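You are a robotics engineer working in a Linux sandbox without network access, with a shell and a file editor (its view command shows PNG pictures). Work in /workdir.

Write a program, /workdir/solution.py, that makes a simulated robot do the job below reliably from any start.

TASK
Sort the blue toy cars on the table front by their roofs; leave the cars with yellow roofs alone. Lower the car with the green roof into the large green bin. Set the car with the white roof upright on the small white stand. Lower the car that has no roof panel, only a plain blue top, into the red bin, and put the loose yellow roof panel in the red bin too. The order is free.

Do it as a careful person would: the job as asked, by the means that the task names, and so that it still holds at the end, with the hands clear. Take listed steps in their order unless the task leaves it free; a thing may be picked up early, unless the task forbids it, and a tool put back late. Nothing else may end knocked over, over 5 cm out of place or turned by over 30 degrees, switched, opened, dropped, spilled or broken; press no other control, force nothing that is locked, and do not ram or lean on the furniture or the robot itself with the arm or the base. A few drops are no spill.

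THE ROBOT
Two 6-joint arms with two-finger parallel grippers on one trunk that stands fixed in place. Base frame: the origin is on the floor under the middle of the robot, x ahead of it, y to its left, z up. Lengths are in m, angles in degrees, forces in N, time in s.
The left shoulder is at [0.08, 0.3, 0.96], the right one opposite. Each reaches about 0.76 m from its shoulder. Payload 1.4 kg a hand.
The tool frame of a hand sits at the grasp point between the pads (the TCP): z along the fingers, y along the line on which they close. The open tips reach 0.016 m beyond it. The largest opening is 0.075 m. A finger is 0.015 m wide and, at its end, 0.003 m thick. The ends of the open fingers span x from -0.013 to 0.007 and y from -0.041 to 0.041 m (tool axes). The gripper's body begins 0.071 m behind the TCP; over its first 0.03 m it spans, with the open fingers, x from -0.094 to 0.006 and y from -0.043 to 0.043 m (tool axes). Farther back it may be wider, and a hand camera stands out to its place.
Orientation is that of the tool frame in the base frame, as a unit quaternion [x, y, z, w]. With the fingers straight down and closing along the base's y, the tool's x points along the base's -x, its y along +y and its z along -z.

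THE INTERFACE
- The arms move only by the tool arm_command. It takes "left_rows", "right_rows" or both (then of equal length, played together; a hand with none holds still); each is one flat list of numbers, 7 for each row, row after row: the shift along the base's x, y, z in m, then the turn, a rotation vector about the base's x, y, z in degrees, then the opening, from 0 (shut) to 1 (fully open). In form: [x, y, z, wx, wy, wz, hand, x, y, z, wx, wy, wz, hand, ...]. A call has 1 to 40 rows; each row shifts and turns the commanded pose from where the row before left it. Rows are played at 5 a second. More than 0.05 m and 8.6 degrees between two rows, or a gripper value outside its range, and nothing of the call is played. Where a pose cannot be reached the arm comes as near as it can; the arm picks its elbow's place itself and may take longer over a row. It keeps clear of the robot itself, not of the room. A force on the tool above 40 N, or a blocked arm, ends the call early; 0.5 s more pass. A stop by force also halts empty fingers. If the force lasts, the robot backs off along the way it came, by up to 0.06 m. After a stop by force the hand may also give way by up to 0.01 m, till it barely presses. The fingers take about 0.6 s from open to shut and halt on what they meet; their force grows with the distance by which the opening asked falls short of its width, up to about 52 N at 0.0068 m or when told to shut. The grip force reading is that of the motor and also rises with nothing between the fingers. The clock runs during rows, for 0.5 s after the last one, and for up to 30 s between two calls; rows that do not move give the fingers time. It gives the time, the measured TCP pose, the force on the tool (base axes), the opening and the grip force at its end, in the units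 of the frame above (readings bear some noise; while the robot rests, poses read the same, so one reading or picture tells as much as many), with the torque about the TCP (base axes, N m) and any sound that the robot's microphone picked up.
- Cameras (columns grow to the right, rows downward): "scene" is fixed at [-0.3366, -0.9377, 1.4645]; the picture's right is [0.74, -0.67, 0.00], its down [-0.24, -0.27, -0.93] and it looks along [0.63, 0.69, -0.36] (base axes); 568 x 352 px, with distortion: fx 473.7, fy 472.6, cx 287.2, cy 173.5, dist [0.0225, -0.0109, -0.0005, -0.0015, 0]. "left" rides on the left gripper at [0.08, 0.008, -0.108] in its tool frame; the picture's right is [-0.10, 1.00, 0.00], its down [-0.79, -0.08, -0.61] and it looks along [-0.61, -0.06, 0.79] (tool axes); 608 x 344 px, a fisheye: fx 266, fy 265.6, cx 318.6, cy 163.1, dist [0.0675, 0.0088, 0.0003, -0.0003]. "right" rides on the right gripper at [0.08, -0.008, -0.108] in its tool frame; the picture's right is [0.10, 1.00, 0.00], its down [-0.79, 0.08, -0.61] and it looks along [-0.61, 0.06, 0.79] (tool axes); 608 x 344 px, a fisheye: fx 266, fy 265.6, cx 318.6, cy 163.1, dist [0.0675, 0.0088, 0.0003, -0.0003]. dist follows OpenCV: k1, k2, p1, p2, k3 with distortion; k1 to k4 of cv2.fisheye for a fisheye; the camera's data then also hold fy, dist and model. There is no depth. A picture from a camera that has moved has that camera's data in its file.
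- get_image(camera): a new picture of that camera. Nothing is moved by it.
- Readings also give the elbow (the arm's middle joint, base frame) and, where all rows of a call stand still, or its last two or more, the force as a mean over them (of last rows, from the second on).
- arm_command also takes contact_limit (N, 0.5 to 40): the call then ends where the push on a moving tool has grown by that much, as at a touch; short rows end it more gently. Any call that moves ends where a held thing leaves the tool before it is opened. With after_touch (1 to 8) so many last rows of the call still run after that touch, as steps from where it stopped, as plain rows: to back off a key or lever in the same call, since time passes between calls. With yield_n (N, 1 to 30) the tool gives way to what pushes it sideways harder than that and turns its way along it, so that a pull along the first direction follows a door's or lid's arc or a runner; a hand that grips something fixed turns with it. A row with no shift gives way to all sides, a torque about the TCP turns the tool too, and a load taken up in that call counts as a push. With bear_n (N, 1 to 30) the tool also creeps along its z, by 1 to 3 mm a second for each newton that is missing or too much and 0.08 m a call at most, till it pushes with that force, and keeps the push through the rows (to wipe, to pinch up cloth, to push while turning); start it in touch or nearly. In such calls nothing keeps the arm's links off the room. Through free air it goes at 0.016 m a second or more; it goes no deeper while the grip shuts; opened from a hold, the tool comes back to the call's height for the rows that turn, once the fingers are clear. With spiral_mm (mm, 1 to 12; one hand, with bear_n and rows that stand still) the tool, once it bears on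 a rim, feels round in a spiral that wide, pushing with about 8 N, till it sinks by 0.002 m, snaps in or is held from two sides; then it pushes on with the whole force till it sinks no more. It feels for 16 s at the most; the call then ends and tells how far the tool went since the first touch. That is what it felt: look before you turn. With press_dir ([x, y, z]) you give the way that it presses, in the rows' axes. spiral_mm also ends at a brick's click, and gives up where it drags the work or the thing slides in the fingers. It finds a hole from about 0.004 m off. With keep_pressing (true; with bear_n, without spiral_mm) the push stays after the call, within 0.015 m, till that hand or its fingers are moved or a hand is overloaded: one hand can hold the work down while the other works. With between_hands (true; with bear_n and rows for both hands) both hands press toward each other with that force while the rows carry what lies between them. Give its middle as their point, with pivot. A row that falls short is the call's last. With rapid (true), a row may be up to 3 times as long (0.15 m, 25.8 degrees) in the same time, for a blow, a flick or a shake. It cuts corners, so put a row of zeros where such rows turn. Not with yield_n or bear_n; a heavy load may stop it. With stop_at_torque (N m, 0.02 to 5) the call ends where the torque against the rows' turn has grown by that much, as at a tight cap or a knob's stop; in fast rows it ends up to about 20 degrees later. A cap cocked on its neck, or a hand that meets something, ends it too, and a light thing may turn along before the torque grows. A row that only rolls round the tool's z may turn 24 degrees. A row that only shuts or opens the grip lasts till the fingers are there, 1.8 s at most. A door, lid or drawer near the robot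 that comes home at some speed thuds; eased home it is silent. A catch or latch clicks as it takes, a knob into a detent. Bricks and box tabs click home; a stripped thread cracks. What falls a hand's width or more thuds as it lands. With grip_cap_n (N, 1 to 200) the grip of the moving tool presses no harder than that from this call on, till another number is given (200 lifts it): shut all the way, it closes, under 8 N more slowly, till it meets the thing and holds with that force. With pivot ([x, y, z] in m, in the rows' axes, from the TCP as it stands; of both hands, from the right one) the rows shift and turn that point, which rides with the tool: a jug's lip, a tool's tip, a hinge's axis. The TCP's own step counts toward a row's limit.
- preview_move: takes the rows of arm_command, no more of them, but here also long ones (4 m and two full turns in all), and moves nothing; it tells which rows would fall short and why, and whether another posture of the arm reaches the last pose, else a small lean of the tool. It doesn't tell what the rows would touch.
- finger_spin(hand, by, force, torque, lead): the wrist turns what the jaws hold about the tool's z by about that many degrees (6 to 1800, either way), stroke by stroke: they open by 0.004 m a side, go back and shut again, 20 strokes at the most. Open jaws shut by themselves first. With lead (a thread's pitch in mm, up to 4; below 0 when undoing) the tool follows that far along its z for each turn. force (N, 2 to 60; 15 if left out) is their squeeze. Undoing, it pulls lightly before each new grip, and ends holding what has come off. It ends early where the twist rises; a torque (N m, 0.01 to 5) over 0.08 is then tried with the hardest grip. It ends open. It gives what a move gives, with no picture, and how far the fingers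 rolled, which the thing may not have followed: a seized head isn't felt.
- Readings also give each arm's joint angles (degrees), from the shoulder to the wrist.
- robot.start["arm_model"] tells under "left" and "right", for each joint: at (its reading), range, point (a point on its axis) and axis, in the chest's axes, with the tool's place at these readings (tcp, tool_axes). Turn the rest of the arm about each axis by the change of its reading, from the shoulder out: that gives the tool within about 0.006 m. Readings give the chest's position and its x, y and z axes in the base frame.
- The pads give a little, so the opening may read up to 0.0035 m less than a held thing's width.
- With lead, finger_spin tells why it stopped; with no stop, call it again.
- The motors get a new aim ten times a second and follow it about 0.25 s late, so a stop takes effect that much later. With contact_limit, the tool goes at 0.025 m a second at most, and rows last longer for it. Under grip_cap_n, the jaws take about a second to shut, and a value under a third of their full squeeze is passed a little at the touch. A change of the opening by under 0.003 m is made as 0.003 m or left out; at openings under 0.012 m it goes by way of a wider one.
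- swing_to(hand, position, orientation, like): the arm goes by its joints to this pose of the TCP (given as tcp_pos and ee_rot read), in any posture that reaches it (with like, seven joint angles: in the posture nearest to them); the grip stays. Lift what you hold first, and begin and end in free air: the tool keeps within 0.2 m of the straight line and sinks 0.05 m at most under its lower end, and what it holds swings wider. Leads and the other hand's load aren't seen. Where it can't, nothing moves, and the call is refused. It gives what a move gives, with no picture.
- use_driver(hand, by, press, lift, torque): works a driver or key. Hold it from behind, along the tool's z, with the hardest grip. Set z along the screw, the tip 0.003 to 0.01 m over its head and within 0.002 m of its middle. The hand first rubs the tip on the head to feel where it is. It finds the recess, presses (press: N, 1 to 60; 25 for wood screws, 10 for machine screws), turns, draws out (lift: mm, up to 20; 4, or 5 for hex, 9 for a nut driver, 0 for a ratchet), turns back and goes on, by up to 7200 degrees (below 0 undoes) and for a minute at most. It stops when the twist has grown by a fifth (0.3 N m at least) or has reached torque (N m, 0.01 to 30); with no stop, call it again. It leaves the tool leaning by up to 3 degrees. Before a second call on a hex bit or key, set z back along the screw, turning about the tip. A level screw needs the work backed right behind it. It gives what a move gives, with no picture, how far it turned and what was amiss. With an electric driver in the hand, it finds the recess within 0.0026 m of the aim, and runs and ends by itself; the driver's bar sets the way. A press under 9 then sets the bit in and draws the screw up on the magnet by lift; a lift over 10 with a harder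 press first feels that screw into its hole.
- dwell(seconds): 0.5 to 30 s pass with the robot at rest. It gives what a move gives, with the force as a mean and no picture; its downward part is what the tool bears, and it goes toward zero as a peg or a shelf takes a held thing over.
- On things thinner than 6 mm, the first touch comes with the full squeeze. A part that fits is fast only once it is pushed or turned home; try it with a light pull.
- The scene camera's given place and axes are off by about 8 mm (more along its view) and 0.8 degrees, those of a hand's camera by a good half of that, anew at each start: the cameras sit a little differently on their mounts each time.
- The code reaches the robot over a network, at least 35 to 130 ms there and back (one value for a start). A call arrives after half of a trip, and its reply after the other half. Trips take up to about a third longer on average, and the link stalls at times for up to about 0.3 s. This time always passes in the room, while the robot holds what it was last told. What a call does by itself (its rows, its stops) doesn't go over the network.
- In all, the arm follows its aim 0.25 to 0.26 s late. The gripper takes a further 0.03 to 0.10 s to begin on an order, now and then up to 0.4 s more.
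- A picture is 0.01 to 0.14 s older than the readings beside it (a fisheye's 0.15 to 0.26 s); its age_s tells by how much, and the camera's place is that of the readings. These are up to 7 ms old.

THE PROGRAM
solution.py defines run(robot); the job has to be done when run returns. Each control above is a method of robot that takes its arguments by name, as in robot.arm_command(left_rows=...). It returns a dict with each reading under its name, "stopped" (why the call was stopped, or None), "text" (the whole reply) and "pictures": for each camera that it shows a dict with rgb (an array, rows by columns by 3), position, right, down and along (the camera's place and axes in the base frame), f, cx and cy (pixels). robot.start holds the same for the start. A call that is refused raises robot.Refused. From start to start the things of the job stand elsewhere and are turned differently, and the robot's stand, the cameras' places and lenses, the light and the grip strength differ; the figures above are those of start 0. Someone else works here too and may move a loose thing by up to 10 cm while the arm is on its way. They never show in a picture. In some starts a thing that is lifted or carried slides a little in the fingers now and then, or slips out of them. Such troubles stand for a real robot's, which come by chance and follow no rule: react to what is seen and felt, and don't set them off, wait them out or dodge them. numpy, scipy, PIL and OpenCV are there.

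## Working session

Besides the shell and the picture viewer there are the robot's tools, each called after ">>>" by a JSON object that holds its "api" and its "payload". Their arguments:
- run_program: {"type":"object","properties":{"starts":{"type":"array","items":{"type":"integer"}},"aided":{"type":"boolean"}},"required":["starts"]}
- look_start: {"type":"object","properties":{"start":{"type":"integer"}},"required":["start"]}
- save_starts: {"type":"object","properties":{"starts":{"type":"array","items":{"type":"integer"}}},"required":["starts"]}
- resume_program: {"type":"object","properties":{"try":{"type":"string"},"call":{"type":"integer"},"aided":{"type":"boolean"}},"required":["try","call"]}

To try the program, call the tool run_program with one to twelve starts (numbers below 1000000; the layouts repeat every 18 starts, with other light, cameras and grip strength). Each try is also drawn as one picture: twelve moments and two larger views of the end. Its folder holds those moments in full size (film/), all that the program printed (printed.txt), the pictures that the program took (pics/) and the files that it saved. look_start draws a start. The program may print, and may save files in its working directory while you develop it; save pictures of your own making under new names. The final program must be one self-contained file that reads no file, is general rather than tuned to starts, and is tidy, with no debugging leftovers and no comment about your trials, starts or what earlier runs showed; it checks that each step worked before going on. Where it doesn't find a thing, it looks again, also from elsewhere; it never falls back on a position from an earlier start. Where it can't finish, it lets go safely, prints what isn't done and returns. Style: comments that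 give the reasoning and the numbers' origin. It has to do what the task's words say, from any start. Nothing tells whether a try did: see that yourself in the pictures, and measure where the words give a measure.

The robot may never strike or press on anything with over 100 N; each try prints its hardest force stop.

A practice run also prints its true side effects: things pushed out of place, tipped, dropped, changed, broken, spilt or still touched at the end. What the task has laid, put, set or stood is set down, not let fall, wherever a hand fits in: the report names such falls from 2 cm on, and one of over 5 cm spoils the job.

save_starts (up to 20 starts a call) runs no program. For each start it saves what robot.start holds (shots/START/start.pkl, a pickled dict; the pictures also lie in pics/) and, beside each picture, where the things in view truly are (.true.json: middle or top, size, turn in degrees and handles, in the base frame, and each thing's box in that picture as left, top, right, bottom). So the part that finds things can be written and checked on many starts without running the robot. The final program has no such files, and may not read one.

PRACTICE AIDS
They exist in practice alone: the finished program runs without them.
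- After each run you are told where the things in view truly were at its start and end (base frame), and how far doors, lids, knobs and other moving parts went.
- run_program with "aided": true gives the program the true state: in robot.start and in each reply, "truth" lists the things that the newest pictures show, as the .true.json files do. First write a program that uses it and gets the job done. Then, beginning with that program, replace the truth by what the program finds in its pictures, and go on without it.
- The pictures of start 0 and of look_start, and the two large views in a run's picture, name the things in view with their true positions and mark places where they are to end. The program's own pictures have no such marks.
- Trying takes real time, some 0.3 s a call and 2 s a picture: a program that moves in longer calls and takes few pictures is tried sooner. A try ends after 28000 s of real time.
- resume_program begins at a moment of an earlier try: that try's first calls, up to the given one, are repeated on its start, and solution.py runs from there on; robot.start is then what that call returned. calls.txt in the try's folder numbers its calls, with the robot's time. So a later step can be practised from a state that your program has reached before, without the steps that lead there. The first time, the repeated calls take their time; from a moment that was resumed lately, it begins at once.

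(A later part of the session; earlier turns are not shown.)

>>> {"api": "run_program", "payload": {"starts": [102,103,104,105,106,107,108,109,110,111,112,113], "aided": false}}

```text
start 102: the program ran to its end; ended at 294 s after 153 calls; force stops 0; side effects: none; picture: runs/034_start102/film.png
truly, at the start (base frame, m): toy car middle [0.475, -0.095, 0.885], turned -90.0 degrees; good parts bin middle [0.551, -0.239, 0.912], turned -89.0 degrees; toy car middle [0.475, -0.42, 0.885], turned -90.0 degrees; car stand top [0.687, 0.042, 0.888], turned -35.0 degrees; toy car middle [0.498, 0.143, 0.888], turned 32.0 degrees; reject bin middle [0.507, 0.371, 0.912], turned -93.0 degrees; car roof middle [0.488, 0.06, 0.853], turned -89.0 degrees; rear right wheel middle [0.441, 0.165, 0.867], turned to -0.6 degrees (shut 0.0, open 360.0); roof screw middle [0.485, 0.165, 0.914], turned 32.0 degrees; front right wheel middle [0.494, 0.081, 0.873], turned to 11.6 degrees (shut 0.0, open 360.0); front left wheel middle [0.426, -0.457, 0.867], turned to 0.0 degrees (shut 0.0, open 360.0); front left wheel middle [0.426, -0.132, 0.867], turned to 0.0 degrees (shut 0.0, open 360.0); car roof middle [0.492, -0.42, 0.911], turned -90.0 degrees; bonnet screw middle [0.442, -0.095, 0.893], turned -90.0 degrees; front right wheel middle [0.426, -0.058, 0.867], turned to 0.0 degrees (shut 0.0, open 360.0); rear left wheel middle [0.526, -0.457, 0.867], turned to 0.0 degrees (shut 0.0, open 360.0)
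truly, at the end (base frame, m): toy car middle [0.564, -0.234, 0.889], turned -83.0 degrees; good parts bin middle [0.551, -0.239, 0.912], turned -89.0 degrees; toy car middle [0.686, 0.041, 0.915], turned -35.0 degrees; car stand top [0.687, 0.042, 0.888], turned -35.0 degrees; reject bin middle [0.507, 0.369, 0.912], turned -93.0 degrees; car roof middle [0.581, -0.232, 0.915], turned -83.0 degrees
truly, parts that move: rear right wheel turns from 0 (shut) to 360 (open) degrees: -0.6 at the start, -97 to 12.1 on the way, 0.7 at the end; front right wheel turns from 0 (shut) to 360 (open) degrees: 11.6 at the start, 11.6 to 11.6 on the way, 11.6 at the end; front left wheel turns from 0 (shut) to 360 (open) degrees: 0 at the start, 0 to 0 on the way, 0 at the end; front left wheel turns from 0 (shut) to 360 (open) degrees: 0 at the start, 0 to 0 on the way, 0 at the end; front right wheel turns from 0 (shut) to 360 (open) degrees: 0 at the start, 0 to 0 on the way, 0 at the end; rear left wheel turns from 0 (shut) to 360 (open) degrees: 0 at the start, -10.9 to 0.3 on the way, -0 at the end; front right wheel turns from 0 (shut) to 360 (open) degrees: 0 at the start, -71.8 to 39.5 on the way, 39.5 at the end; front left wheel turns from 0 (shut) to 360 (open) degrees: 0.1 at the start, 0.1 to 0.1 on the way, 0.1 at the end
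Done: the car with the green roof has been set down in its place, the green bin
Done: the loose yellow roof panel has been set down in its place, the red bin
Done: the car with no roof panel has been set down in its place, the red bin
Done: the car with the white roof has been set down in its place, the white stand

start 103: the program ran to its end; ended at 274 s after 142 calls; force stops 0; side effects: none; picture: runs/034_start103/film.png
truly, at the start (base frame, m): toy car middle [0.475, -0.145, 0.885], turned -90.0 degrees; good parts bin middle [0.505, -0.3, 0.912], turned -90.0 degrees; car stand top [0.687, -0.008, 0.888], turned -35.0 degrees; toy car middle [0.468, 0.162, 0.885], turned -65.0 degrees; reject bin middle [0.505, 0.394, 0.912], turned 110.0 degrees; car roof middle [0.488, 0.01, 0.853], turned -90.0 degrees; front right wheel middle [0.408, 0.175, 0.867], turned to 0.3 degrees (shut 0.0, open 360.0); roof screw middle [0.499, -0.145, 0.912], turned -90.0 degrees; car roof middle [0.492, -0.145, 0.911], turned -90.0 degrees; bonnet screw middle [0.442, -0.145, 0.893], turned -90.0 degrees; rear right wheel middle [0.526, -0.108, 0.867], turned to 0.0 degrees (shut 0.0, open 360.0); parts tray middle [0.632, -0.45, 0.862], turned -92.0 degrees; rear right wheel middle [0.499, 0.217, 0.867], turned to 0.3 degrees (shut 0.0, open 360.0); front right wheel middle [0.426, -0.108, 0.867], turned to 0.0 degrees (shut 0.0, open 360.0); start button middle [0.719, -0.285, 0.887], slid to -0.0 (shut 0.0, open 0.003); stop button middle [0.719, -0.345, 0.887], slid to -0.0 (shut 0.0, open 0.003)
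truly, at the end (base frame, m): toy car middle [0.503, -0.305, 0.889], turned -96.0 degrees; good parts bin middle [0.505, -0.3, 0.912], turned -90.0 degrees; toy car middle [0.687, -0.01, 0.915], turned -35.0 degrees; toy car middle [0.495, 0.397, 0.889], turned -71.0 degrees; reject bin middle [0.505, 0.394, 0.912], turned 110.0 degrees; car roof middle [0.52, -0.307, 0.915], turned -96.0 degrees; front right wheel middle [0.437, 0.416, 0.871], turned to 6.7 degrees (shut 0.0, open 360.0); roof screw middle [0.518, 0.405, 0.916], turned -71.0 degrees; toy car middle [0.519, 0.562, 0.904], turned -90.0 degrees
truly, parts that move: front right wheel turns from 0 (shut) to 360 (open) degrees: 0.3 at the start, -0.9 to 0.3 on the way, -0.9 at the end; rear right wheel turns from 0 (shut) to 360 (open) degrees: 0 at the start, 0 to 0 on the way, 0 at the end; rear right wheel turns from 0 (shut) to 360 (open) degrees: 0.3 at the start, 0.3 to 0.3 on the way, 0.3 at the end; front right wheel turns from 0 (shut) to 360 (open) degrees: 0 at the start, 0 to 0 on the way, 0 at the end; start button slides from 0 (shut) to 3 (open) mm: -0 at the start, -0 to -0 on the way, -0 at the end; stop button slides from 0 (shut) to 3 (open) mm: -0 at the start, -0 to -0 on the way, -0 at the end; rear right wheel turns from 0 (shut) to 360 (open) degrees: 0 at the start, -2.5 to 0.3 on the way, -2.5 at the end; front right wheel turns from 0 (shut) to 360 (open) degrees: 0 at the start, -1.2 to 26.8 on the way, 6.7 at the end
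Done: the car with the green roof has been set down in its place, the green bin
Done: the loose yellow roof panel has been set down in its place, the red bin
Done: the car with no roof panel has been set down in its place, the red bin
Done: the car with the white roof has been set down in its place, the white stand

start 104: the program ran to its end; ended at 378 s after 181 calls; force stops 0; side effects: none; picture: runs/034_start104/film.png
truly, at the start (base frame, m): toy car middle [0.525, -0.045, 0.885], turned -90.0 degrees; good parts bin middle [0.555, -0.2, 0.912], turned -90.0 degrees; toy car middle [0.525, -0.37, 0.885], turned -90.0 degrees; car stand top [0.737, 0.092, 0.888], turned -35.0 degrees; toy car middle [0.496, 0.145, 0.885], turned 141.0 degrees; reject bin middle [0.518, 0.412, 0.912], turned -7.0 degrees; car roof middle [0.538, 0.11, 0.853], turned -91.0 degrees; front left wheel middle [0.476, -0.407, 0.867], turned to 0.0 degrees (shut 0.0, open 360.0); front left wheel middle [0.498, 0.207, 0.867], turned to -75.1 degrees (shut 0.0, open 360.0); rear left wheel middle [0.436, 0.129, 0.867], turned to -78.0 degrees (shut 0.0, open 360.0); roof screw middle [0.481, 0.127, 0.912], turned 141.0 degrees; car roof middle [0.542, -0.37, 0.911], turned -90.0 degrees; front left wheel middle [0.476, -0.082, 0.867], turned to 0.0 degrees (shut 0.0, open 360.0); front right wheel middle [0.556, 0.161, 0.867], turned to -51.3 degrees (shut 0.0, open 360.0); rear right wheel middle [0.493, 0.083, 0.867], turned to -108.2 degrees (shut 0.0, open 360.0); rear left wheel middle [0.576, -0.407, 0.867], turned to 0.0 degrees (shut 0.0, open 360.0)
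truly, at the end (base frame, m): toy car middle [0.559, -0.206, 0.889], turned -97.0 degrees; good parts bin middle [0.555, -0.2, 0.912], turned -90.0 degrees; toy car middle [0.739, 0.093, 0.915], turned -34.0 degrees; car stand top [0.737, 0.092, 0.888], turned -35.0 degrees; toy car middle [0.517, 0.399, 0.889], turned 164.0 degrees; reject bin middle [0.517, 0.412, 0.912], turned -7.0 degrees; front left wheel middle [0.506, -0.237, 0.871], turned to -0.5 degrees (shut 0.0, open 360.0); car roof middle [0.576, -0.208, 0.915], turned -97.0 degrees; rear left wheel middle [0.605, -0.248, 0.871], turned to -6.1 degrees (shut 0.0, open 360.0)
truly, parts that move: front left wheel turns from 0 (shut) to 360 (open) degrees: 0 at the start, 0 to 0 on the way, 0 at the end; front left wheel turns from 0 (shut) to 360 (open) degrees: -75.1 at the start, -75.1 to -75.1 on the way, -75.1 at the end; rear left wheel turns from 0 (shut) to 360 (open) degrees: -78 at the start, -78 to -78 on the way, -78 at the end; front left wheel turns from 0 (shut) to 360 (open) degrees: 0 at the start, 0 to 0 on the way, 0 at the end; front right wheel turns from 0 (shut) to 360 (open) degrees: -51.3 at the start, -58.6 to 16.2 on the way, -50.8 at the end; rear right wheel turns from 0 (shut) to 360 (open) degrees: -108.2 at the start, -144 to 0.6 on the way, -144 at the end; rear left wheel turns from 0 (shut) to 360 (open) degrees: 0 at the start, 0 to 0 on the way, 0 at the end; rear left wheel turns from 0 (shut) to 360 (open) degrees: -78 at the start, -118.4 to 0.8 on the way, -6.1 at the end
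Done: the car with the green roof has been set down in its place, the green bin
Done: the loose yellow roof panel has been set down in its place, the red bin
Done: the car with no roof panel has been set down in its place, the red bin
Done: the car with the white roof has been set down in its place, the white stand

start 105: the program ran to its end; ended at 265 s after 147 calls; force stops 0; side effects: none; picture: runs/034_start105/film.png
truly, at the start (base frame, m): toy car middle [0.475, -0.095, 0.885], turned -90.0 degrees; good parts bin middle [0.539, -0.265, 0.912], turned -90.0 degrees; toy car middle [0.475, -0.42, 0.885], turned -90.0 degrees; car stand top [0.687, 0.042, 0.888], turned -35.0 degrees; toy car middle [0.479, 0.155, 0.885], turned -100.0 degrees; reject bin middle [0.587, 0.433, 0.912], turned 108.0 degrees; car roof middle [0.488, 0.06, 0.853], turned -90.0 degrees; front left wheel middle [0.426, -0.457, 0.867], turned to 0.0 degrees (shut 0.0, open 360.0); bonnet screw middle [0.446, 0.161, 0.893], turned -100.0 degrees; front left wheel middle [0.426, -0.132, 0.867], turned to 0.0 degrees (shut 0.0, open 360.0); front left wheel middle [0.424, 0.127, 0.867], turned to 0.3 degrees (shut 0.0, open 360.0); car roof middle [0.492, -0.42, 0.911], turned -90.0 degrees; roof screw middle [0.499, -0.42, 0.912], turned -90.0 degrees; bonnet screw middle [0.442, -0.095, 0.893], turned -90.0 degrees; roof screw middle [0.503, 0.151, 0.912], turned -100.0 degrees; rear left wheel middle [0.526, -0.457, 0.867], turned to 0.0 degrees (shut 0.0, open 360.0)
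truly, at the end (base frame, m): toy car middle [0.538, -0.258, 0.889], turned -83.0 degrees; good parts bin middle [0.539, -0.265, 0.912], turned -90.0 degrees; toy car middle [0.684, 0.041, 0.915], turned -35.0 degrees; car stand top [0.687, 0.042, 0.888], turned -35.0 degrees; reject bin middle [0.532, 0.355, 0.912], turned 109.0 degrees; car roof middle [0.555, -0.256, 0.915], turned -83.0 degrees; front left wheel middle [0.473, 0.575, 0.878], turned to 0.1 degrees (shut 0.0, open 360.0); car roof middle [0.532, 0.611, 0.933], turned -90.0 degrees
truly, parts that move: front left wheel turns from 0 (shut) to 360 (open) degrees: 0 at the start, 0 to 0 on the way, 0 at the end; front left wheel turns from 0 (shut) to 360 (open) degrees: 0 at the start, 0 to 0.9 on the way, 0.9 at the end; front left wheel turns from 0 (shut) to 360 (open) degrees: 0.3 at the start, -0.1 to 0.3 on the way, -0.1 at the end; rear left wheel turns from 0 (shut) to 360 (open) degrees: 0 at the start, -0.5 to 0.3 on the way, -0.5 at the end; front right wheel turns from 0 (shut) to 360 (open) degrees: 0 at the start, -1.7 to 10.6 on the way, -1.7 at the end; front left wheel turns from 0 (shut) to 360 (open) degrees: 0.1 at the start, 0.1 to 0.1 on the way, 0.1 at the end; front right wheel turns from 0 (shut) to 360 (open) degrees: 0.3 at the start, 0.3 to 0.3 on the way, 0.3 at the end; front right wheel turns from 0 (shut) to 360 (open) degrees: 0 at the start, 0 to 0 on the way, 0 at the end
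Done: the car with the green roof has been set down in its place, the green bin
Done: the loose yellow roof panel has been set down in its place, the red bin
Done: the car with no roof panel has been set down in its place, the red bin
Done: the car with the white roof has been set down in its place, the white stand

start 106: the program ran to its end; ended at 312 s after 187 calls; force stops 0; side effects: none; picture: runs/034_start106/film.png
truly, at the start (base frame, m): toy car middle [0.475, -0.045, 0.885], turned -90.0 degrees; good parts bin middle [0.505, -0.2, 0.912], turned -90.0 degrees; toy car middle [0.475, -0.37, 0.885], turned -90.0 degrees; car stand top [0.687, 0.092, 0.888], turned -35.0 degrees; toy car middle [0.507, 0.21, 0.885], turned 60.0 degrees; reject bin middle [0.488, 0.446, 0.912], turned 78.0 degrees; car roof middle [0.488, 0.11, 0.853], turned -90.0 degrees; rear right wheel middle [0.444, 0.204, 0.867], turned to 0.3 degrees (shut 0.0, open 360.0); front left wheel middle [0.426, -0.407, 0.867], turned to 0.0 degrees (shut 0.0, open 360.0); front right wheel middle [0.426, -0.333, 0.867], turned to 0.0 degrees (shut 0.0, open 360.0); bonnet screw middle [0.536, 0.193, 0.893], turned 60.0 degrees; front right wheel middle [0.531, 0.154, 0.867], turned to 0.3 degrees (shut 0.0, open 360.0); front right wheel middle [0.426, -0.008, 0.867], turned to 0.0 degrees (shut 0.0, open 360.0); front left wheel middle [0.426, -0.082, 0.867], turned to 0.0 degrees (shut 0.0, open 360.0); front left wheel middle [0.473, 0.625, 0.878], turned to 0.1 degrees (shut 0.0, open 360.0); rear right wheel middle [0.526, -0.008, 0.867], turned to 0.0 degrees (shut 0.0, open 360.0)
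truly, at the end (base frame, m): toy car middle [0.509, -0.204, 0.889], turned -97.0 degrees; good parts bin middle [0.505, -0.2, 0.912], turned -90.0 degrees; toy car middle [0.685, 0.091, 0.915], turned -35.0 degrees; car stand top [0.687, 0.092, 0.888], turned -35.0 degrees; toy car middle [0.473, 0.456, 0.891], turned 78.0 degrees; reject bin middle [0.489, 0.449, 0.912], turned 79.0 degrees; front left wheel middle [0.456, -0.235, 0.871], turned to 4.7 degrees (shut 0.0, open 360.0); car roof middle [0.527, -0.206, 0.915], turned -97.0 degrees; rear left wheel middle [0.556, -0.247, 0.871], turned to 0.4 degrees (shut 0.0, open 360.0)
truly, parts that move: rear right wheel turns from 0 (shut) to 360 (open) degrees: 0.3 at the start, 0.3 to 0.3 on the way, 0.3 at the end; front left wheel turns from 0 (shut) to 360 (open) degrees: 0 at the start, 0 to 0 on the way, 0 at the end; front right wheel turns from 0 (shut) to 360 (open) degrees: 0 at the start, -0.9 to 0 on the way, -0.9 at the end; front right wheel turns from 0 (shut) to 360 (open) degrees: 0.3 at the start, 0.3 to 0.3 on the way, 0.3 at the end; front right wheel turns from 0 (shut) to 360 (open) degrees: 0 at the start, 0 to 0 on the way, 0 at the end; front left wheel turns from 0 (shut) to 360 (open) degrees: 0 at the start, 0 to 0 on the way, 0 at the end; front left wheel turns from 0 (shut) to 360 (open) degrees: 0.1 at the start, 0.1 to 0.1 on the way, 0.1 at the end; rear right wheel turns from 0 (shut) to 360 (open) degrees: 0 at the start, 0 to 0 on the way, 0 at the end
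Done: the car with the green roof has been set down in its place, the green bin
Done: the loose yellow roof panel has been set down in its place, the red bin
Done: the car with no roof panel has been set down in its place, the red bin
Done: the car with the white roof has been set down in its place, the white stand

start 107: the program ran to its end; ended at 304 s after 155 calls; force stops 0; side effects: none; picture: runs/034_start107/film.png
truly, at the start (base frame, m): toy car middle [0.475, -0.045, 0.885], turned -90.0 degrees; good parts bin middle [0.505, -0.2, 0.912], turned -90.0 degrees; toy car middle [0.475, -0.37, 0.885], turned -90.0 degrees; car stand top [0.687, 0.092, 0.888], turned -35.0 degrees; toy car middle [0.488, 0.174, 0.885], turned -99.0 degrees; reject bin middle [0.537, 0.418, 0.912], turned -24.0 degrees; car roof middle [0.488, 0.11, 0.853], turned -90.0 degrees; front left wheel middle [0.426, -0.407, 0.867], turned to 0.0 degrees (shut 0.0, open 360.0); bonnet screw middle [0.455, 0.179, 0.893], turned -99.0 degrees; front left wheel middle [0.434, 0.145, 0.867], turned to 0.3 degrees (shut 0.0, open 360.0); car roof middle [0.492, -0.37, 0.911], turned -90.0 degrees; rear left wheel middle [0.526, -0.407, 0.867], turned to 0.0 degrees (shut 0.0, open 360.0); roof screw middle [0.512, 0.17, 0.912], turned -99.0 degrees; rear left wheel middle [0.533, 0.129, 0.867], turned to 0.3 degrees (shut 0.0, open 360.0); front left wheel middle [0.426, -0.082, 0.867], turned to 0.0 degrees (shut 0.0, open 360.0); front right wheel middle [0.426, -0.008, 0.867], turned to 0.0 degrees (shut 0.0, open 360.0)
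truly, at the end (base frame, m): toy car middle [0.512, -0.203, 0.889], turned -98.0 degrees; good parts bin middle [0.505, -0.2, 0.912], turned -90.0 degrees; toy car middle [0.684, 0.092, 0.915], turned -35.0 degrees; toy car middle [0.545, 0.408, 0.889], turned -18.0 degrees; reject bin middle [0.541, 0.417, 0.912], turned -24.0 degrees; front left wheel middle [0.459, -0.233, 0.871], turned to 0.7 degrees (shut 0.0, open 360.0); car roof middle [0.529, -0.205, 0.915], turned -98.0 degrees; bonnet screw middle [0.535, 0.377, 0.897], turned -18.0 degrees; roof screw middle [0.553, 0.431, 0.916], turned -18.0 degrees; rear right wheel middle [0.526, 0.468, 0.871], turned to -32.9 degrees (shut 0.0, open 360.0); spare screw middle [0.62, -0.326, 0.858], turned 10.0 degrees
truly, parts that move: front left wheel turns from 0 (shut) to 360 (open) degrees: 0 at the start, 0 to 0 on the way, 0 at the end; front left wheel turns from 0 (shut) to 360 (open) degrees: 0.3 at the start, 0.3 to 0.3 on the way, 0.3 at the end; rear left wheel turns from 0 (shut) to 360 (open) degrees: 0 at the start, 0 to 0 on the way, 0 at the end; rear left wheel turns from 0 (shut) to 360 (open) degrees: 0.3 at the start, 0.3 to 0.3 on the way, 0.3 at the end; front left wheel turns from 0 (shut) to 360 (open) degrees: 0 at the start, -0.4 to 0 on the way, -0.4 at the end; front right wheel turns from 0 (shut) to 360 (open) degrees: 0 at the start, -3.6 to 19 on the way, -3.1 at the end; rear left wheel turns from 0 (shut) to 360 (open) degrees: 0 at the start, -18.2 to 0.8 on the way, -18.2 at the end; top drawer slides from 0 (shut) to 380 (open) mm: 0 at the start, 0 to 0 on the way, 0 at the end
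Done: the car with the green roof has been set down in its place, the green bin
Done: the loose yellow roof panel has been set down in its place, the red bin
Done: the car with no roof panel has been set down in its place, the red bin
Done: the car with the white roof has been set down in its place, the white stand

start 108: the program ran to its end; ended at 290 s after 156 calls; force stops 0; side effects: none; picture: runs/034_start108/film.png
truly, at the start (base frame, m): toy car middle [0.475, -0.095, 0.885], turned -90.0 degrees; good parts bin middle [0.505, -0.25, 0.912], turned -90.0 degrees; toy car middle [0.475, -0.42, 0.885], turned -90.0 degrees; car stand top [0.687, 0.042, 0.888], turned -35.0 degrees; toy car middle [0.508, 0.109, 0.885], turned -114.0 degrees; reject bin middle [0.487, 0.335, 0.912], turned -81.0 degrees; car roof middle [0.492, 0.057, 0.853], turned -91.0 degrees; front left wheel middle [0.426, -0.457, 0.867], turned to 0.0 degrees (shut 0.0, open 360.0); car roof middle [0.492, -0.42, 0.911], turned -90.0 degrees; front left wheel middle [0.448, 0.096, 0.867], turned to 40.8 degrees (shut 0.0, open 360.0); rear left wheel middle [0.526, -0.457, 0.867], turned to 0.0 degrees (shut 0.0, open 360.0); front left wheel middle [0.473, 0.575, 0.878], turned to 0.1 degrees (shut 0.0, open 360.0); rear left wheel middle [0.539, 0.054, 0.867], turned to 12.1 degrees (shut 0.0, open 360.0); bonnet screw middle [0.485, 0.612, 0.907], turned -90.0 degrees; car roof middle [0.532, 0.611, 0.933], turned -90.0 degrees; toy car middle [0.519, 0.612, 0.904], turned -90.0 degrees
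truly, at the end (base frame, m): toy car middle [0.502, -0.254, 0.889], turned -96.0 degrees; good parts bin middle [0.505, -0.25, 0.912], turned -90.0 degrees; toy car middle [0.688, 0.038, 0.915], turned -36.0 degrees; car stand top [0.687, 0.042, 0.888], turned -35.0 degrees; toy car middle [0.476, 0.334, 0.889], turned -92.0 degrees; reject bin middle [0.487, 0.334, 0.912], turned -81.0 degrees; front left wheel middle [0.449, -0.286, 0.871], turned to 12.8 degrees (shut 0.0, open 360.0); car roof middle [0.519, -0.256, 0.915], turned -96.0 degrees; car roof middle [0.532, 0.611, 0.933], turned -90.0 degrees; spare screw middle [0.62, -0.376, 0.858], turned 10.0 degrees
truly, parts that move: front left wheel turns from 0 (shut) to 360 (open) degrees: 0 at the start, 0 to 0 on the way, 0 at the end; front left wheel turns from 0 (shut) to 360 (open) degrees: 40.8 at the start, 40.8 to 40.8 on the way, 40.8 at the end; rear left wheel turns from 0 (shut) to 360 (open) degrees: 0 at the start, 0 to 0 on the way, 0 at the end; front left wheel turns from 0 (shut) to 360 (open) degrees: 0.1 at the start, 0.1 to 0.1 on the way, 0.1 at the end; rear left wheel turns from 0 (shut) to 360 (open) degrees: 12.1 at the start, 12.1 to 12.1 on the way, 12.1 at the end; rear left wheel turns from 0 (shut) to 360 (open) degrees: 0 at the start, -2 to 12.3 on the way, -2 at the end; front left wheel turns from 0 (shut) to 360 (open) degrees: 0 at the start, -0.4 to 0 on the way, -0.4 at the end; front right wheel turns from 0 (shut) to 360 (open) degrees: 0 at the start, -2.8 to 36.1 on the way, -2.8 at the end
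Done: the car with the green roof has been set down in its place, the green bin
Done: the loose yellow roof panel has been set down in its place, the red bin
Done: the car with no roof panel has been set down in its place, the red bin
Done: the car with the white roof has been set down in its place, the white stand

start 109: the program ran to its end; ended at 441 s after 217 calls; force stops 0; side effects: none; picture: runs/034_start109/film.png
truly, at the start (base frame, m): toy car middle [0.575, -0.095, 0.885], turned -90.0 degrees; good parts bin middle [0.604, -0.255, 0.912], turned 90.0 degrees; toy car middle [0.575, -0.42, 0.885], turned -90.0 degrees; car stand top [0.787, 0.042, 0.888], turned -35.0 degrees; toy car middle [0.561, 0.118, 0.888], turned -24.0 degrees; reject bin middle [0.682, 0.392, 0.912], turned 44.0 degrees; car roof middle [0.588, 0.06, 0.853], turned -90.0 degrees; rear right wheel middle [0.548, 0.179, 0.867], turned to -4.7 degrees (shut 0.0, open 360.0); roof screw middle [0.572, 0.142, 0.914], turned -24.0 degrees; front right wheel middle [0.507, 0.088, 0.873], turned to -0.7 degrees (shut 0.0, open 360.0); bonnet screw middle [0.548, 0.089, 0.899], turned -24.0 degrees; rear left wheel middle [0.615, 0.149, 0.867], turned to -0.9 degrees (shut 0.0, open 360.0); front left wheel middle [0.526, -0.457, 0.867], turned to 0.0 degrees (shut 0.0, open 360.0); front left wheel middle [0.574, 0.058, 0.873], turned to 11.6 degrees (shut 0.0, open 360.0); bonnet screw middle [0.542, -0.095, 0.893], turned -90.0 degrees; car roof middle [0.592, -0.42, 0.911], turned -90.0 degrees
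truly, at the end (base frame, m): toy car middle [0.587, -0.266, 0.889], turned -90.0 degrees; good parts bin middle [0.604, -0.255, 0.912], turned 90.0 degrees; toy car middle [0.788, 0.04, 0.915], turned -33.0 degrees; car stand top [0.787, 0.042, 0.888], turned -35.0 degrees; toy car middle [0.671, 0.414, 0.889], turned -134.0 degrees; reject bin middle [0.68, 0.394, 0.912], turned 44.0 degrees; car roof middle [0.732, 0.363, 0.857], turned -31.0 degrees; car roof middle [0.605, -0.266, 0.915], turned -90.0 degrees
truly, parts that move: rear right wheel turns from 0 (shut) to 360 (open) degrees: -4.7 at the start, -20.7 to 0.9 on the way, -6.2 at the end; front right wheel turns from 0 (shut) to 360 (open) degrees: -0.7 at the start, -0.7 to 198.4 on the way, 1.5 at the end; rear left wheel turns from 0 (shut) to 360 (open) degrees: -0.9 at the start, -65.3 to 0.3 on the way, -1.3 at the end; front left wheel turns from 0 (shut) to 360 (open) degrees: 0 at the start, 0 to 0 on the way, 0 at the end; front left wheel turns from 0 (shut) to 360 (open) degrees: 11.6 at the start, 11.6 to 11.6 on the way, 11.6 at the end; front left wheel turns from 0 (shut) to 360 (open) degrees: 0 at the start, -4.2 to 22.4 on the way, 22.4 at the end; rear right wheel turns from 0 (shut) to 360 (open) degrees: 0 at the start, 0 to 0 on the way, 0 at the end; rear right wheel turns from 0 (shut) to 360 (open) degrees: -4.7 at the start, -4.7 to -4.7 on the way, -4.7 at the end
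the right arm was stopped: stopped in row 6 (right hand): the held thing left the tool; the commanded pose is now the measured one
Done: the car with the green roof has been set down in its place, the green bin
Done: the loose yellow roof panel has been set down in its place, the red bin
Done: the car with no roof panel has been set down in its place, the red bin
Done: the car with the white roof has been set down in its place, the white stand

start 110: the program ran to its end; ended at 352 s after 187 calls; force stops 0; side effects: none; picture: runs/034_start110/film.png
truly, at the start (base frame, m): toy car middle [0.475, -0.095, 0.885], turned -90.0 degrees; good parts bin middle [0.505, -0.25, 0.912], turned -90.0 degrees; toy car middle [0.475, -0.42, 0.885], turned -90.0 degrees; car stand top [0.687, 0.042, 0.888], turned -35.0 degrees; toy car middle [0.49, 0.113, 0.885], turned -82.0 degrees; reject bin middle [0.498, 0.354, 0.912], turned 15.0 degrees; car roof middle [0.488, 0.06, 0.853], turned -88.0 degrees; front left wheel middle [0.426, -0.457, 0.867], turned to 0.0 degrees (shut 0.0, open 360.0); front right wheel middle [0.436, 0.142, 0.867], turned to -69.4 degrees (shut 0.0, open 360.0); car roof middle [0.492, -0.42, 0.911], turned -90.0 degrees; front left wheel middle [0.447, 0.069, 0.867], turned to -69.5 degrees (shut 0.0, open 360.0); rear left wheel middle [0.526, -0.457, 0.867], turned to 0.0 degrees (shut 0.0, open 360.0); front left wheel middle [0.473, 0.575, 0.878], turned to 0.1 degrees (shut 0.0, open 360.0); rear left wheel middle [0.546, 0.083, 0.867], turned to -118.0 degrees (shut 0.0, open 360.0); bonnet screw middle [0.485, 0.612, 0.907], turned -90.0 degrees; car roof middle [0.532, 0.611, 0.933], turned -90.0 degrees
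truly, at the end (base frame, m): toy car middle [0.504, -0.246, 0.889], turned -83.0 degrees; good parts bin middle [0.505, -0.25, 0.912], turned -90.0 degrees; toy car middle [0.688, 0.039, 0.915], turned -36.0 degrees; toy car middle [0.503, 0.373, 0.889], turned 12.0 degrees; reject bin middle [0.497, 0.354, 0.912], turned 15.0 degrees; roof screw middle [0.499, 0.396, 0.916], turned 12.0 degrees; front right wheel middle [0.477, 0.317, 0.871], turned to 12.4 degrees (shut 0.0, open 360.0); car roof middle [0.522, -0.244, 0.915], turned -83.0 degrees; bonnet screw middle [0.51, 0.34, 0.897], turned 12.0 degrees; rear right wheel middle [0.457, 0.415, 0.871], turned to -184.9 degrees (shut 0.0, open 360.0); spare screw middle [0.62, -0.376, 0.858], turned 10.0 degrees
truly, parts that move: front left wheel turns from 0 (shut) to 360 (open) degrees: 0 at the start, 0 to 0 on the way, 0 at the end; front right wheel turns from 0 (shut) to 360 (open) degrees: -69.4 at the start, -69.7 to 20.4 on the way, 12.4 at the end; front left wheel turns from 0 (shut) to 360 (open) degrees: -69.5 at the start, -69.6 to -69.5 on the way, -69.6 at the end; rear left wheel turns from 0 (shut) to 360 (open) degrees: 0 at the start, 0 to 0 on the way, 0 at the end; front left wheel turns from 0 (shut) to 360 (open) degrees: 0.1 at the start, 0.1 to 0.1 on the way, 0.1 at the end; rear left wheel turns from 0 (shut) to 360 (open) degrees: -118 at the start, -118 to -118 on the way, -118 at the end; rear left wheel turns from 0 (shut) to 360 (open) degrees: 0 at the start, -118.8 to 0.1 on the way, -117.1 at the end; front left wheel turns from 0 (shut) to 360 (open) degrees: 0 at the start, -1.5 to 0 on the way, -1.5 at the end
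the left arm was stopped: stopped in row 7 (left hand): the held thing left the tool; the commanded pose is now the measured one
Done: the car with the green roof has been set down in its place, the green bin
Done: the loose yellow roof panel has been set down in its place, the red bin
Done: the car with no roof panel has been set down in its place, the red bin
Done: the car with the white roof has been set down in its place, the white stand

start 111: the program ran to its end; ended at 337 s after 180 calls; force stops 0; side effects: none; picture: runs/034_start111/film.png
truly, at the start (base frame, m): toy car middle [0.475, -0.095, 0.885], turned -90.0 degrees; good parts bin middle [0.505, -0.25, 0.912], turned -90.0 degrees; toy car middle [0.475, -0.42, 0.885], turned -90.0 degrees; car stand top [0.687, 0.042, 0.888], turned -35.0 degrees; toy car middle [0.47, 0.161, 0.885], turned -43.0 degrees; reject bin middle [0.512, 0.415, 0.912], turned -150.0 degrees; car roof middle [0.488, 0.06, 0.853], turned -90.0 degrees; front right wheel middle [0.41, 0.151, 0.867], turned to 0.3 degrees (shut 0.0, open 360.0); rear right wheel middle [0.478, 0.223, 0.867], turned to 0.3 degrees (shut 0.0, open 360.0); front left wheel middle [0.426, -0.457, 0.867], turned to 0.0 degrees (shut 0.0, open 360.0); car roof middle [0.492, -0.42, 0.911], turned -90.0 degrees; front left wheel middle [0.463, 0.1, 0.867], turned to 0.3 degrees (shut 0.0, open 360.0); rear left wheel middle [0.532, 0.173, 0.867], turned to 0.3 degrees (shut 0.0, open 360.0); rear left wheel middle [0.526, -0.457, 0.867], turned to 0.0 degrees (shut 0.0, open 360.0); front left wheel middle [0.473, 0.575, 0.878], turned to 0.1 degrees (shut 0.0, open 360.0); car roof middle [0.532, 0.611, 0.933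], turned -90.0 degrees
truly, at the end (base frame, m): toy car middle [0.505, -0.254, 0.889], turned -97.0 degrees; good parts bin middle [0.505, -0.25, 0.912], turned -90.0 degrees; toy car middle [0.686, 0.039, 0.915], turned -35.0 degrees; toy car middle [0.512, 0.433, 0.889], turned 25.0 degrees; reject bin middle [0.511, 0.413, 0.912], turned -150.0 degrees; front left wheel middle [0.452, -0.285, 0.871], turned to 2.7 degrees (shut 0.0, open 360.0); car roof middle [0.522, -0.256, 0.915], turned -97.0 degrees; roof screw middle [0.502, 0.455, 0.916], turned 25.0 degrees; rear left wheel middle [0.551, -0.297, 0.871], turned to -1.0 degrees (shut 0.0, open 360.0); bonnet screw middle [0.485, 0.612, 0.907], turned -90.0 degrees
truly, parts that move: front right wheel turns from 0 (shut) to 360 (open) degrees: 0.3 at the start, -14.4 to 13.1 on the way, -1.2 at the end; rear right wheel turns from 0 (shut) to 360 (open) degrees: 0.3 at the start, -56.5 to 0.9 on the way, -0.6 at the end; front left wheel turns from 0 (shut) to 360 (open) degrees: 0 at the start, 0 to 0 on the way, 0 at the end; front left wheel turns from 0 (shut) to 360 (open) degrees: 0.3 at the start, 0.2 to 0.3 on the way, 0.2 at the end; rear left wheel turns from 0 (shut) to 360 (open) degrees: 0.3 at the start, 0.3 to 0.3 on the way, 0.3 at the end; rear left wheel turns from 0 (shut) to 360 (open) degrees: 0 at the start, 0 to 0 on the way, 0 at the end; front left wheel turns from 0 (shut) to 360 (open) degrees: 0.1 at the start, 0.1 to 0.1 on the way, 0.1 at the end; front left wheel turns from 0 (shut) to 360 (open) degrees: 0 at the start, -1.1 to 0 on the way, -1.1 at the end
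the left arm was stopped: stopped in row 5 (left hand): the held thing left the tool; the commanded pose is now the measured one
Done: the car with the green roof has been set down in its place, the green bin
Done: the loose yellow roof panel has been set down in its place, the red bin
Done: the car with no roof panel has been set down in its place, the red bin
Done: the car with the white roof has been set down in its place, the white stand

start 112: the program ran to its end; ended at 299 s after 162 calls; force stops 0; side effects: none; picture: runs/034_start112/film.png
truly, at the start (base frame, m): toy car middle [0.475, -0.095, 0.885], turned -90.0 degrees; good parts bin middle [0.505, -0.25, 0.912], turned -90.0 degrees; toy car middle [0.475, -0.42, 0.885], turned -90.0 degrees; car stand top [0.687, 0.042, 0.888], turned -35.0 degrees; toy car middle [0.481, 0.142, 0.885], turned 5.0 degrees; reject bin middle [0.474, 0.431, 0.912], turned 1.0 degrees; car roof middle [0.488, 0.06, 0.853], turned -90.0 degrees; rear right wheel middle [0.44, 0.189, 0.867], turned to 0.4 degrees (shut 0.0, open 360.0); front left wheel middle [0.426, -0.457, 0.867], turned to 0.0 degrees (shut 0.0, open 360.0); car roof middle [0.492, -0.42, 0.911], turned -90.0 degrees; rear left wheel middle [0.513, 0.196, 0.867], turned to 0.4 degrees (shut 0.0, open 360.0); front right wheel middle [0.449, 0.089, 0.867], turned to 0.4 degrees (shut 0.0, open 360.0); rear left wheel middle [0.526, -0.457, 0.867], turned to 0.0 degrees (shut 0.0, open 360.0); front left wheel middle [0.522, 0.096, 0.867], turned to 0.4 degrees (shut 0.0, open 360.0); car roof middle [0.532, 0.611, 0.933], turned -90.0 degrees; toy car middle [0.519, 0.612, 0.904], turned -90.0 degrees
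truly, at the end (base frame, m): toy car middle [0.514, -0.243, 0.889], turned -83.0 degrees; good parts bin middle [0.505, -0.25, 0.912], turned -90.0 degrees; toy car middle [0.685, 0.04, 0.915], turned -35.0 degrees; car stand top [0.687, 0.042, 0.888], turned -35.0 degrees; toy car middle [0.482, 0.417, 0.889], turned 7.0 degrees; reject bin middle [0.474, 0.431, 0.912], turned 1.0 degrees; bonnet screw middle [0.487, 0.384, 0.897], turned 7.0 degrees; roof screw middle [0.48, 0.441, 0.916], turned 7.0 degrees; car roof middle [0.532, -0.241, 0.915], turned -83.0 degrees; car roof middle [0.532, 0.611, 0.933], turned -90.0 degrees; spare screw middle [0.62, -0.376, 0.858], turned 10.0 degrees
truly, parts that move: rear right wheel turns from 0 (shut) to 360 (open) degrees: 0.4 at the start, -15.5 to 3.1 on the way, -1.6 at the end; front left wheel turns from 0 (shut) to 360 (open) degrees: 0 at the start, 0 to 0 on the way, 0 at the end; rear left wheel turns from 0 (shut) to 360 (open) degrees: 0.4 at the start, 0.4 to 0.4 on the way, 0.4 at the end; front right wheel turns from 0 (shut) to 360 (open) degrees: 0.4 at the start, -14.5 to 30.2 on the way, -1.6 at the end; rear left wheel turns from 0 (shut) to 360 (open) degrees: 0 at the start, 0 to 0 on the way, 0 at the end; front left wheel turns from 0 (shut) to 360 (open) degrees: 0.4 at the start, 0.4 to 1.1 on the way, 1.1 at the end; front left wheel turns from 0 (shut) to 360 (open) degrees: 0 at the start, 0 to 0.4 on the way, 0.4 at the end; front right wheel turns from 0 (shut) to 360 (open) degrees: 0.4 at the start, 0.4 to 1.9 on the way, 1.9 at the end
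Done: the car with the green roof has been set down in its place, the green bin
Done: the loose yellow roof panel has been set down in its place, the red bin
Done: the car with no roof panel has been set down in its place, the red bin
Done: the car with the white roof has been set down in its place, the white stand

start 113: the program ran to its end; ended at 305 s after 168 calls; force stops 0; side effects: none; picture: runs/034_start113/film.png
truly, at the start (base frame, m): toy car middle [0.475, -0.095, 0.885], turned -90.0 degrees; good parts bin middle [0.505, -0.25, 0.912], turned -90.0 degrees; toy car middle [0.475, -0.42, 0.885], turned -90.0 degrees; car stand top [0.687, 0.042, 0.888], turned -35.0 degrees; toy car middle [0.53, 0.109, 0.885], turned 67.0 degrees; reject bin middle [0.543, 0.399, 0.912], turned -170.0 degrees; car roof middle [0.491, 0.057, 0.853], turned -92.0 degrees; front left wheel middle [0.426, -0.457, 0.867], turned to 0.0 degrees (shut 0.0, open 360.0); car roof middle [0.492, -0.42, 0.911], turned -90.0 degrees; rear right wheel middle [0.469, 0.096, 0.867], turned to 154.0 degrees (shut 0.0, open 360.0); rear left wheel middle [0.526, -0.457, 0.867], turned to 0.0 degrees (shut 0.0, open 360.0); front left wheel middle [0.473, 0.575, 0.878], turned to 0.1 degrees (shut 0.0, open 360.0); front right wheel middle [0.561, 0.056, 0.867], turned to 210.2 degrees (shut 0.0, open 360.0); car roof middle [0.532, 0.611, 0.933], turned -90.0 degrees; toy car middle [0.519, 0.612, 0.904], turned -90.0 degrees; rear left wheel middle [0.572, 0.574, 0.894], turned to 0.1 degrees (shut 0.0, open 360.0)
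truly, at the end (base frame, m): toy car middle [0.501, -0.245, 0.889], turned -83.0 degrees; good parts bin middle [0.505, -0.25, 0.912], turned -90.0 degrees; toy car middle [0.684, 0.042, 0.915], turned -35.0 degrees; car stand top [0.687, 0.042, 0.888], turned -35.0 degrees; reject bin middle [0.543, 0.399, 0.912], turned -170.0 degrees; car roof middle [0.519, -0.243, 0.915], turned -83.0 degrees; front left wheel middle [0.473, 0.575, 0.878], turned to 0.1 degrees (shut 0.0, open 360.0); car roof middle [0.532, 0.611, 0.933], turned -90.0 degrees
truly, parts that move: front left wheel turns from 0 (shut) to 360 (open) degrees: 0 at the start, 0 to 0 on the way, 0 at the end; rear right wheel turns from 0 (shut) to 360 (open) degrees: 154 at the start, -2.9 to 171.6 on the way, 160.1 at the end; rear left wheel turns from 0 (shut) to 360 (open) degrees: 0 at the start, 0 to 0 on the way, 0 at the end; front left wheel turns from 0 (shut) to 360 (open) degrees: 0.1 at the start, 0.1 to 0.1 on the way, 0.1 at the end; front right wheel turns from 0 (shut) to 360 (open) degrees: 210.2 at the start, -2 to 240.3 on the way, 240.3 at the end; rear left wheel turns from 0 (shut) to 360 (open) degrees: 0.1 at the start, 0.1 to 0.1 on the way, 0.1 at the end; rear left wheel turns from 0 (shut) to 360 (open) degrees: 0 at the start, 0 to 191.1 on the way, -0 at the end; front left wheel turns from 0 (shut) to 360 (open) degrees: 0 at the start, 0 to 0 on the way, 0 at the end
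Done: the car with the green roof has been set down in its place, the green bin
Done: the loose yellow roof panel has been set down in its place, the red bin
Done: the car with no roof panel has been set down in its place, the red bin
Done: the car with the white roof has been set down in its place, the white stand
```

```bash
cd /workdir; export OMP_NUM_THREADS=1; cat > dev/ends.py <<'E'
import sys,glob,cv2,numpy as np,os
def share(f):
    h=cv2.cvtColor(cv2.imread(f),cv2.COLOR_BGR2HSV)[20:230,200:440].astype(int); s=h[...,1]>80; H=h[...,0]
    return ((s&((H<10)|(H>165))).mean(),(s&(H>45)&(H<85)).mean(),(s&(H>95)&(H<115)).mean())
rows=[]
for d in sorted(glob.glob('runs/'+sys.argv[1]+'*')):
    F=[f for f in sorted(glob.glob(d+'/pics/*.png')) if 'scene' not in f]; S=[share(f) for f in F]
    red=[f for f,s in zip(F,S) if s[0]>0.2 and s[2]>0.03][-1]; green=[f for f,s in zip(F,S) if s[1]>0.25 and s[2]>0.03 and s[2]<0.2][-1]
    ims=[cv2.resize(cv2.imread(f)[0:260,170:470],None,fx=0.8,fy=0.8,interpolation=cv2.INTER_AREA) for f in (green,red,F[-1])]
    r=np.hstack(ims); cv2.putText(r,d[-3:],(4,200),0,0.7,(0,255,255),2); rows.append(r)
n=len(rows)//2
cv2.imwrite('v/a.png',np.hstack([np.vstack(rows[:n]),np.vstack(rows[n:])]))
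E
python dev/ends.py 034; for s in 109 110 111; do echo $s; grep -n -i "left the tool" runs/034_start$s/calls.txt | cut -c1-200; done; head -5 runs/034_start109/calls.txt | cut -c1-200; cmp solution.py runs/034_start113/solution.py && echo same
```

```text
109
110
111
1 5.0 s arm_command
2 9.4 s arm_command
3 10.8 s arm_command
4 10.8 s get_image
5 14.1 s arm_command
same
```

View /workdir/v/a.png

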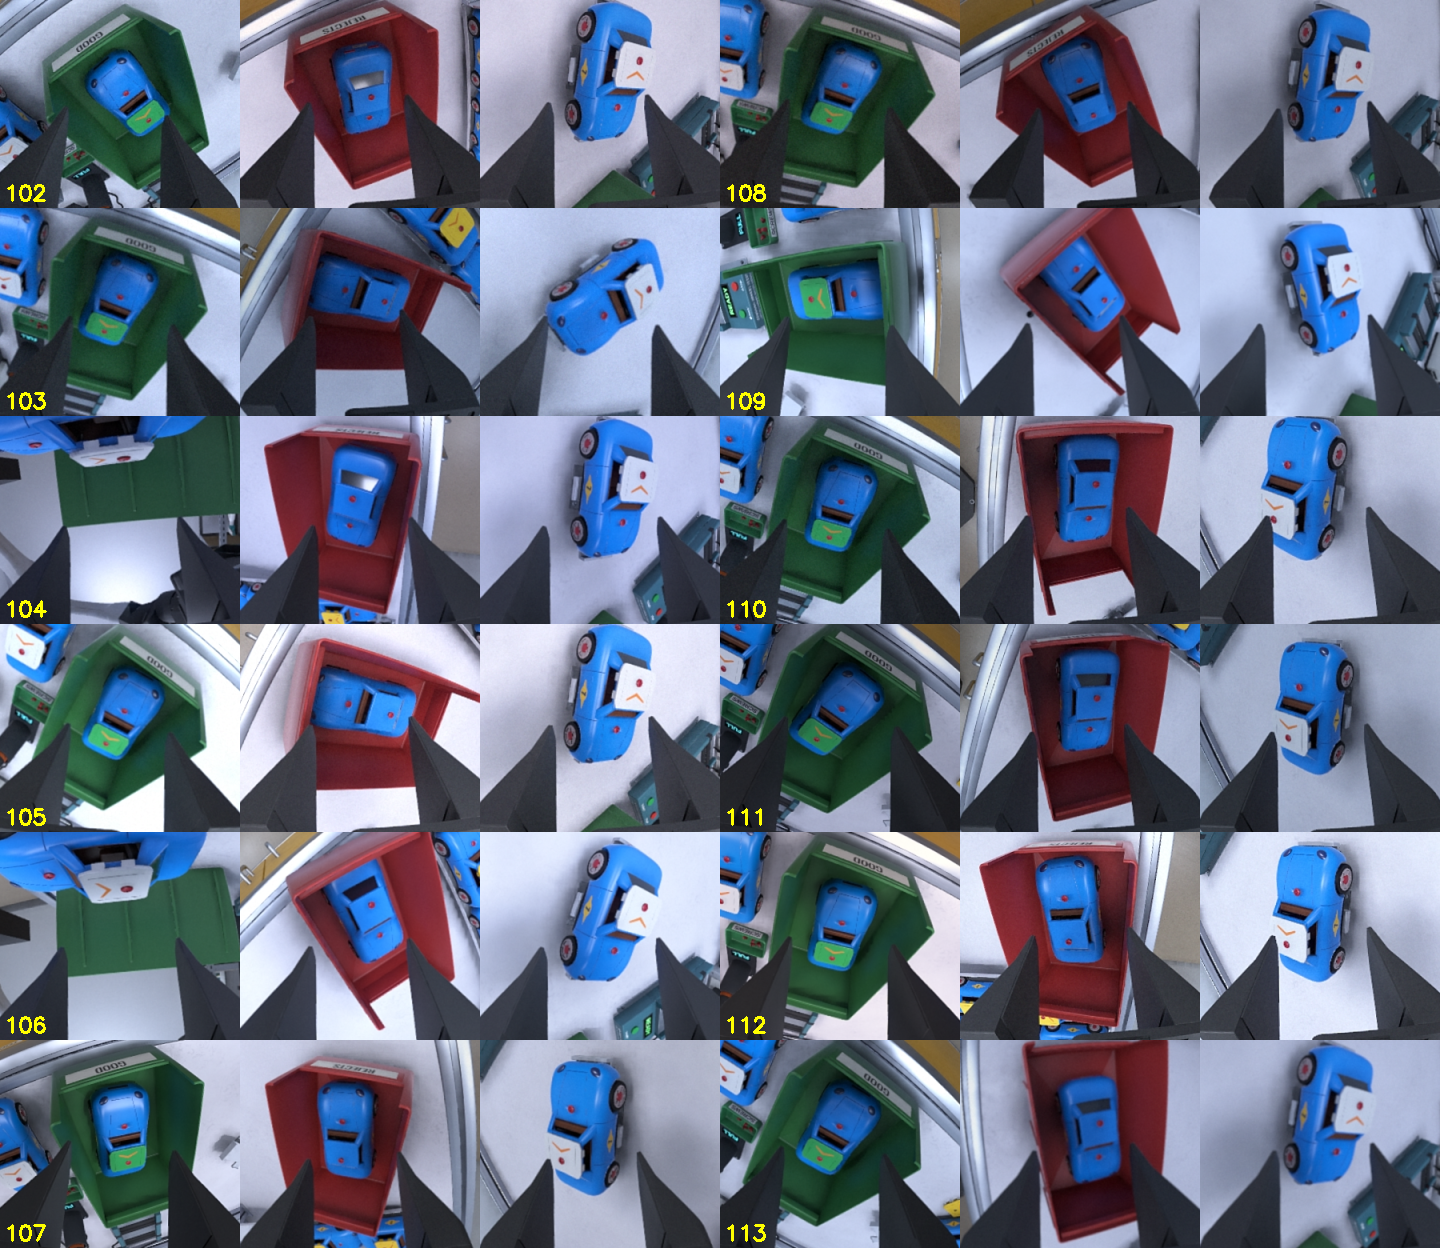

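```bash
cd /workdir; export OMP_NUM_THREADS=1; cat > dev/ends2.py <<'E'
import sys,glob,cv2,numpy as np
def share(f):
    h=cv2.cvtColor(cv2.imread(f),cv2.COLOR_BGR2HSV)[20:230,200:440].astype(int); s=h[...,1]>80; H=h[...,0]
    return ((s&((H<10)|(H>165))).mean(),(s&(H>15)&(H<35)).mean(),(s&(H>95)&(H<115)).mean())
ims=[]
for d in sorted(glob.glob('runs/'+sys.argv[1]+'*')):
    F=[f for f in sorted(glob.glob(d+'/pics/*.png')) if 'scene' not in f]; S=[share(f) for f in F]
    f=[f for f,s in zip(F,S) if s[0]>0.25 and s[1]>0.005 and s[2]<0.03][-1]
    r=cv2.imread(f)[0:260,170:470].copy(); cv2.putText(r,d[-3:]+' '+f.split('/')[-1][:3],(4,250),0,0.7,(0,255,255),2); ims.append(r)
cv2.imwrite('v/a.png',np.vstack([np.hstack(ims[i:i+4]) for i in range(0,12,4)]))
E
python dev/ends2.py 034; for s in 109 110 111; do echo $s; grep -n -i "stop" runs/034_start$s/calls.txt | cut -c1-200; done
```

```text
109
110
111
```

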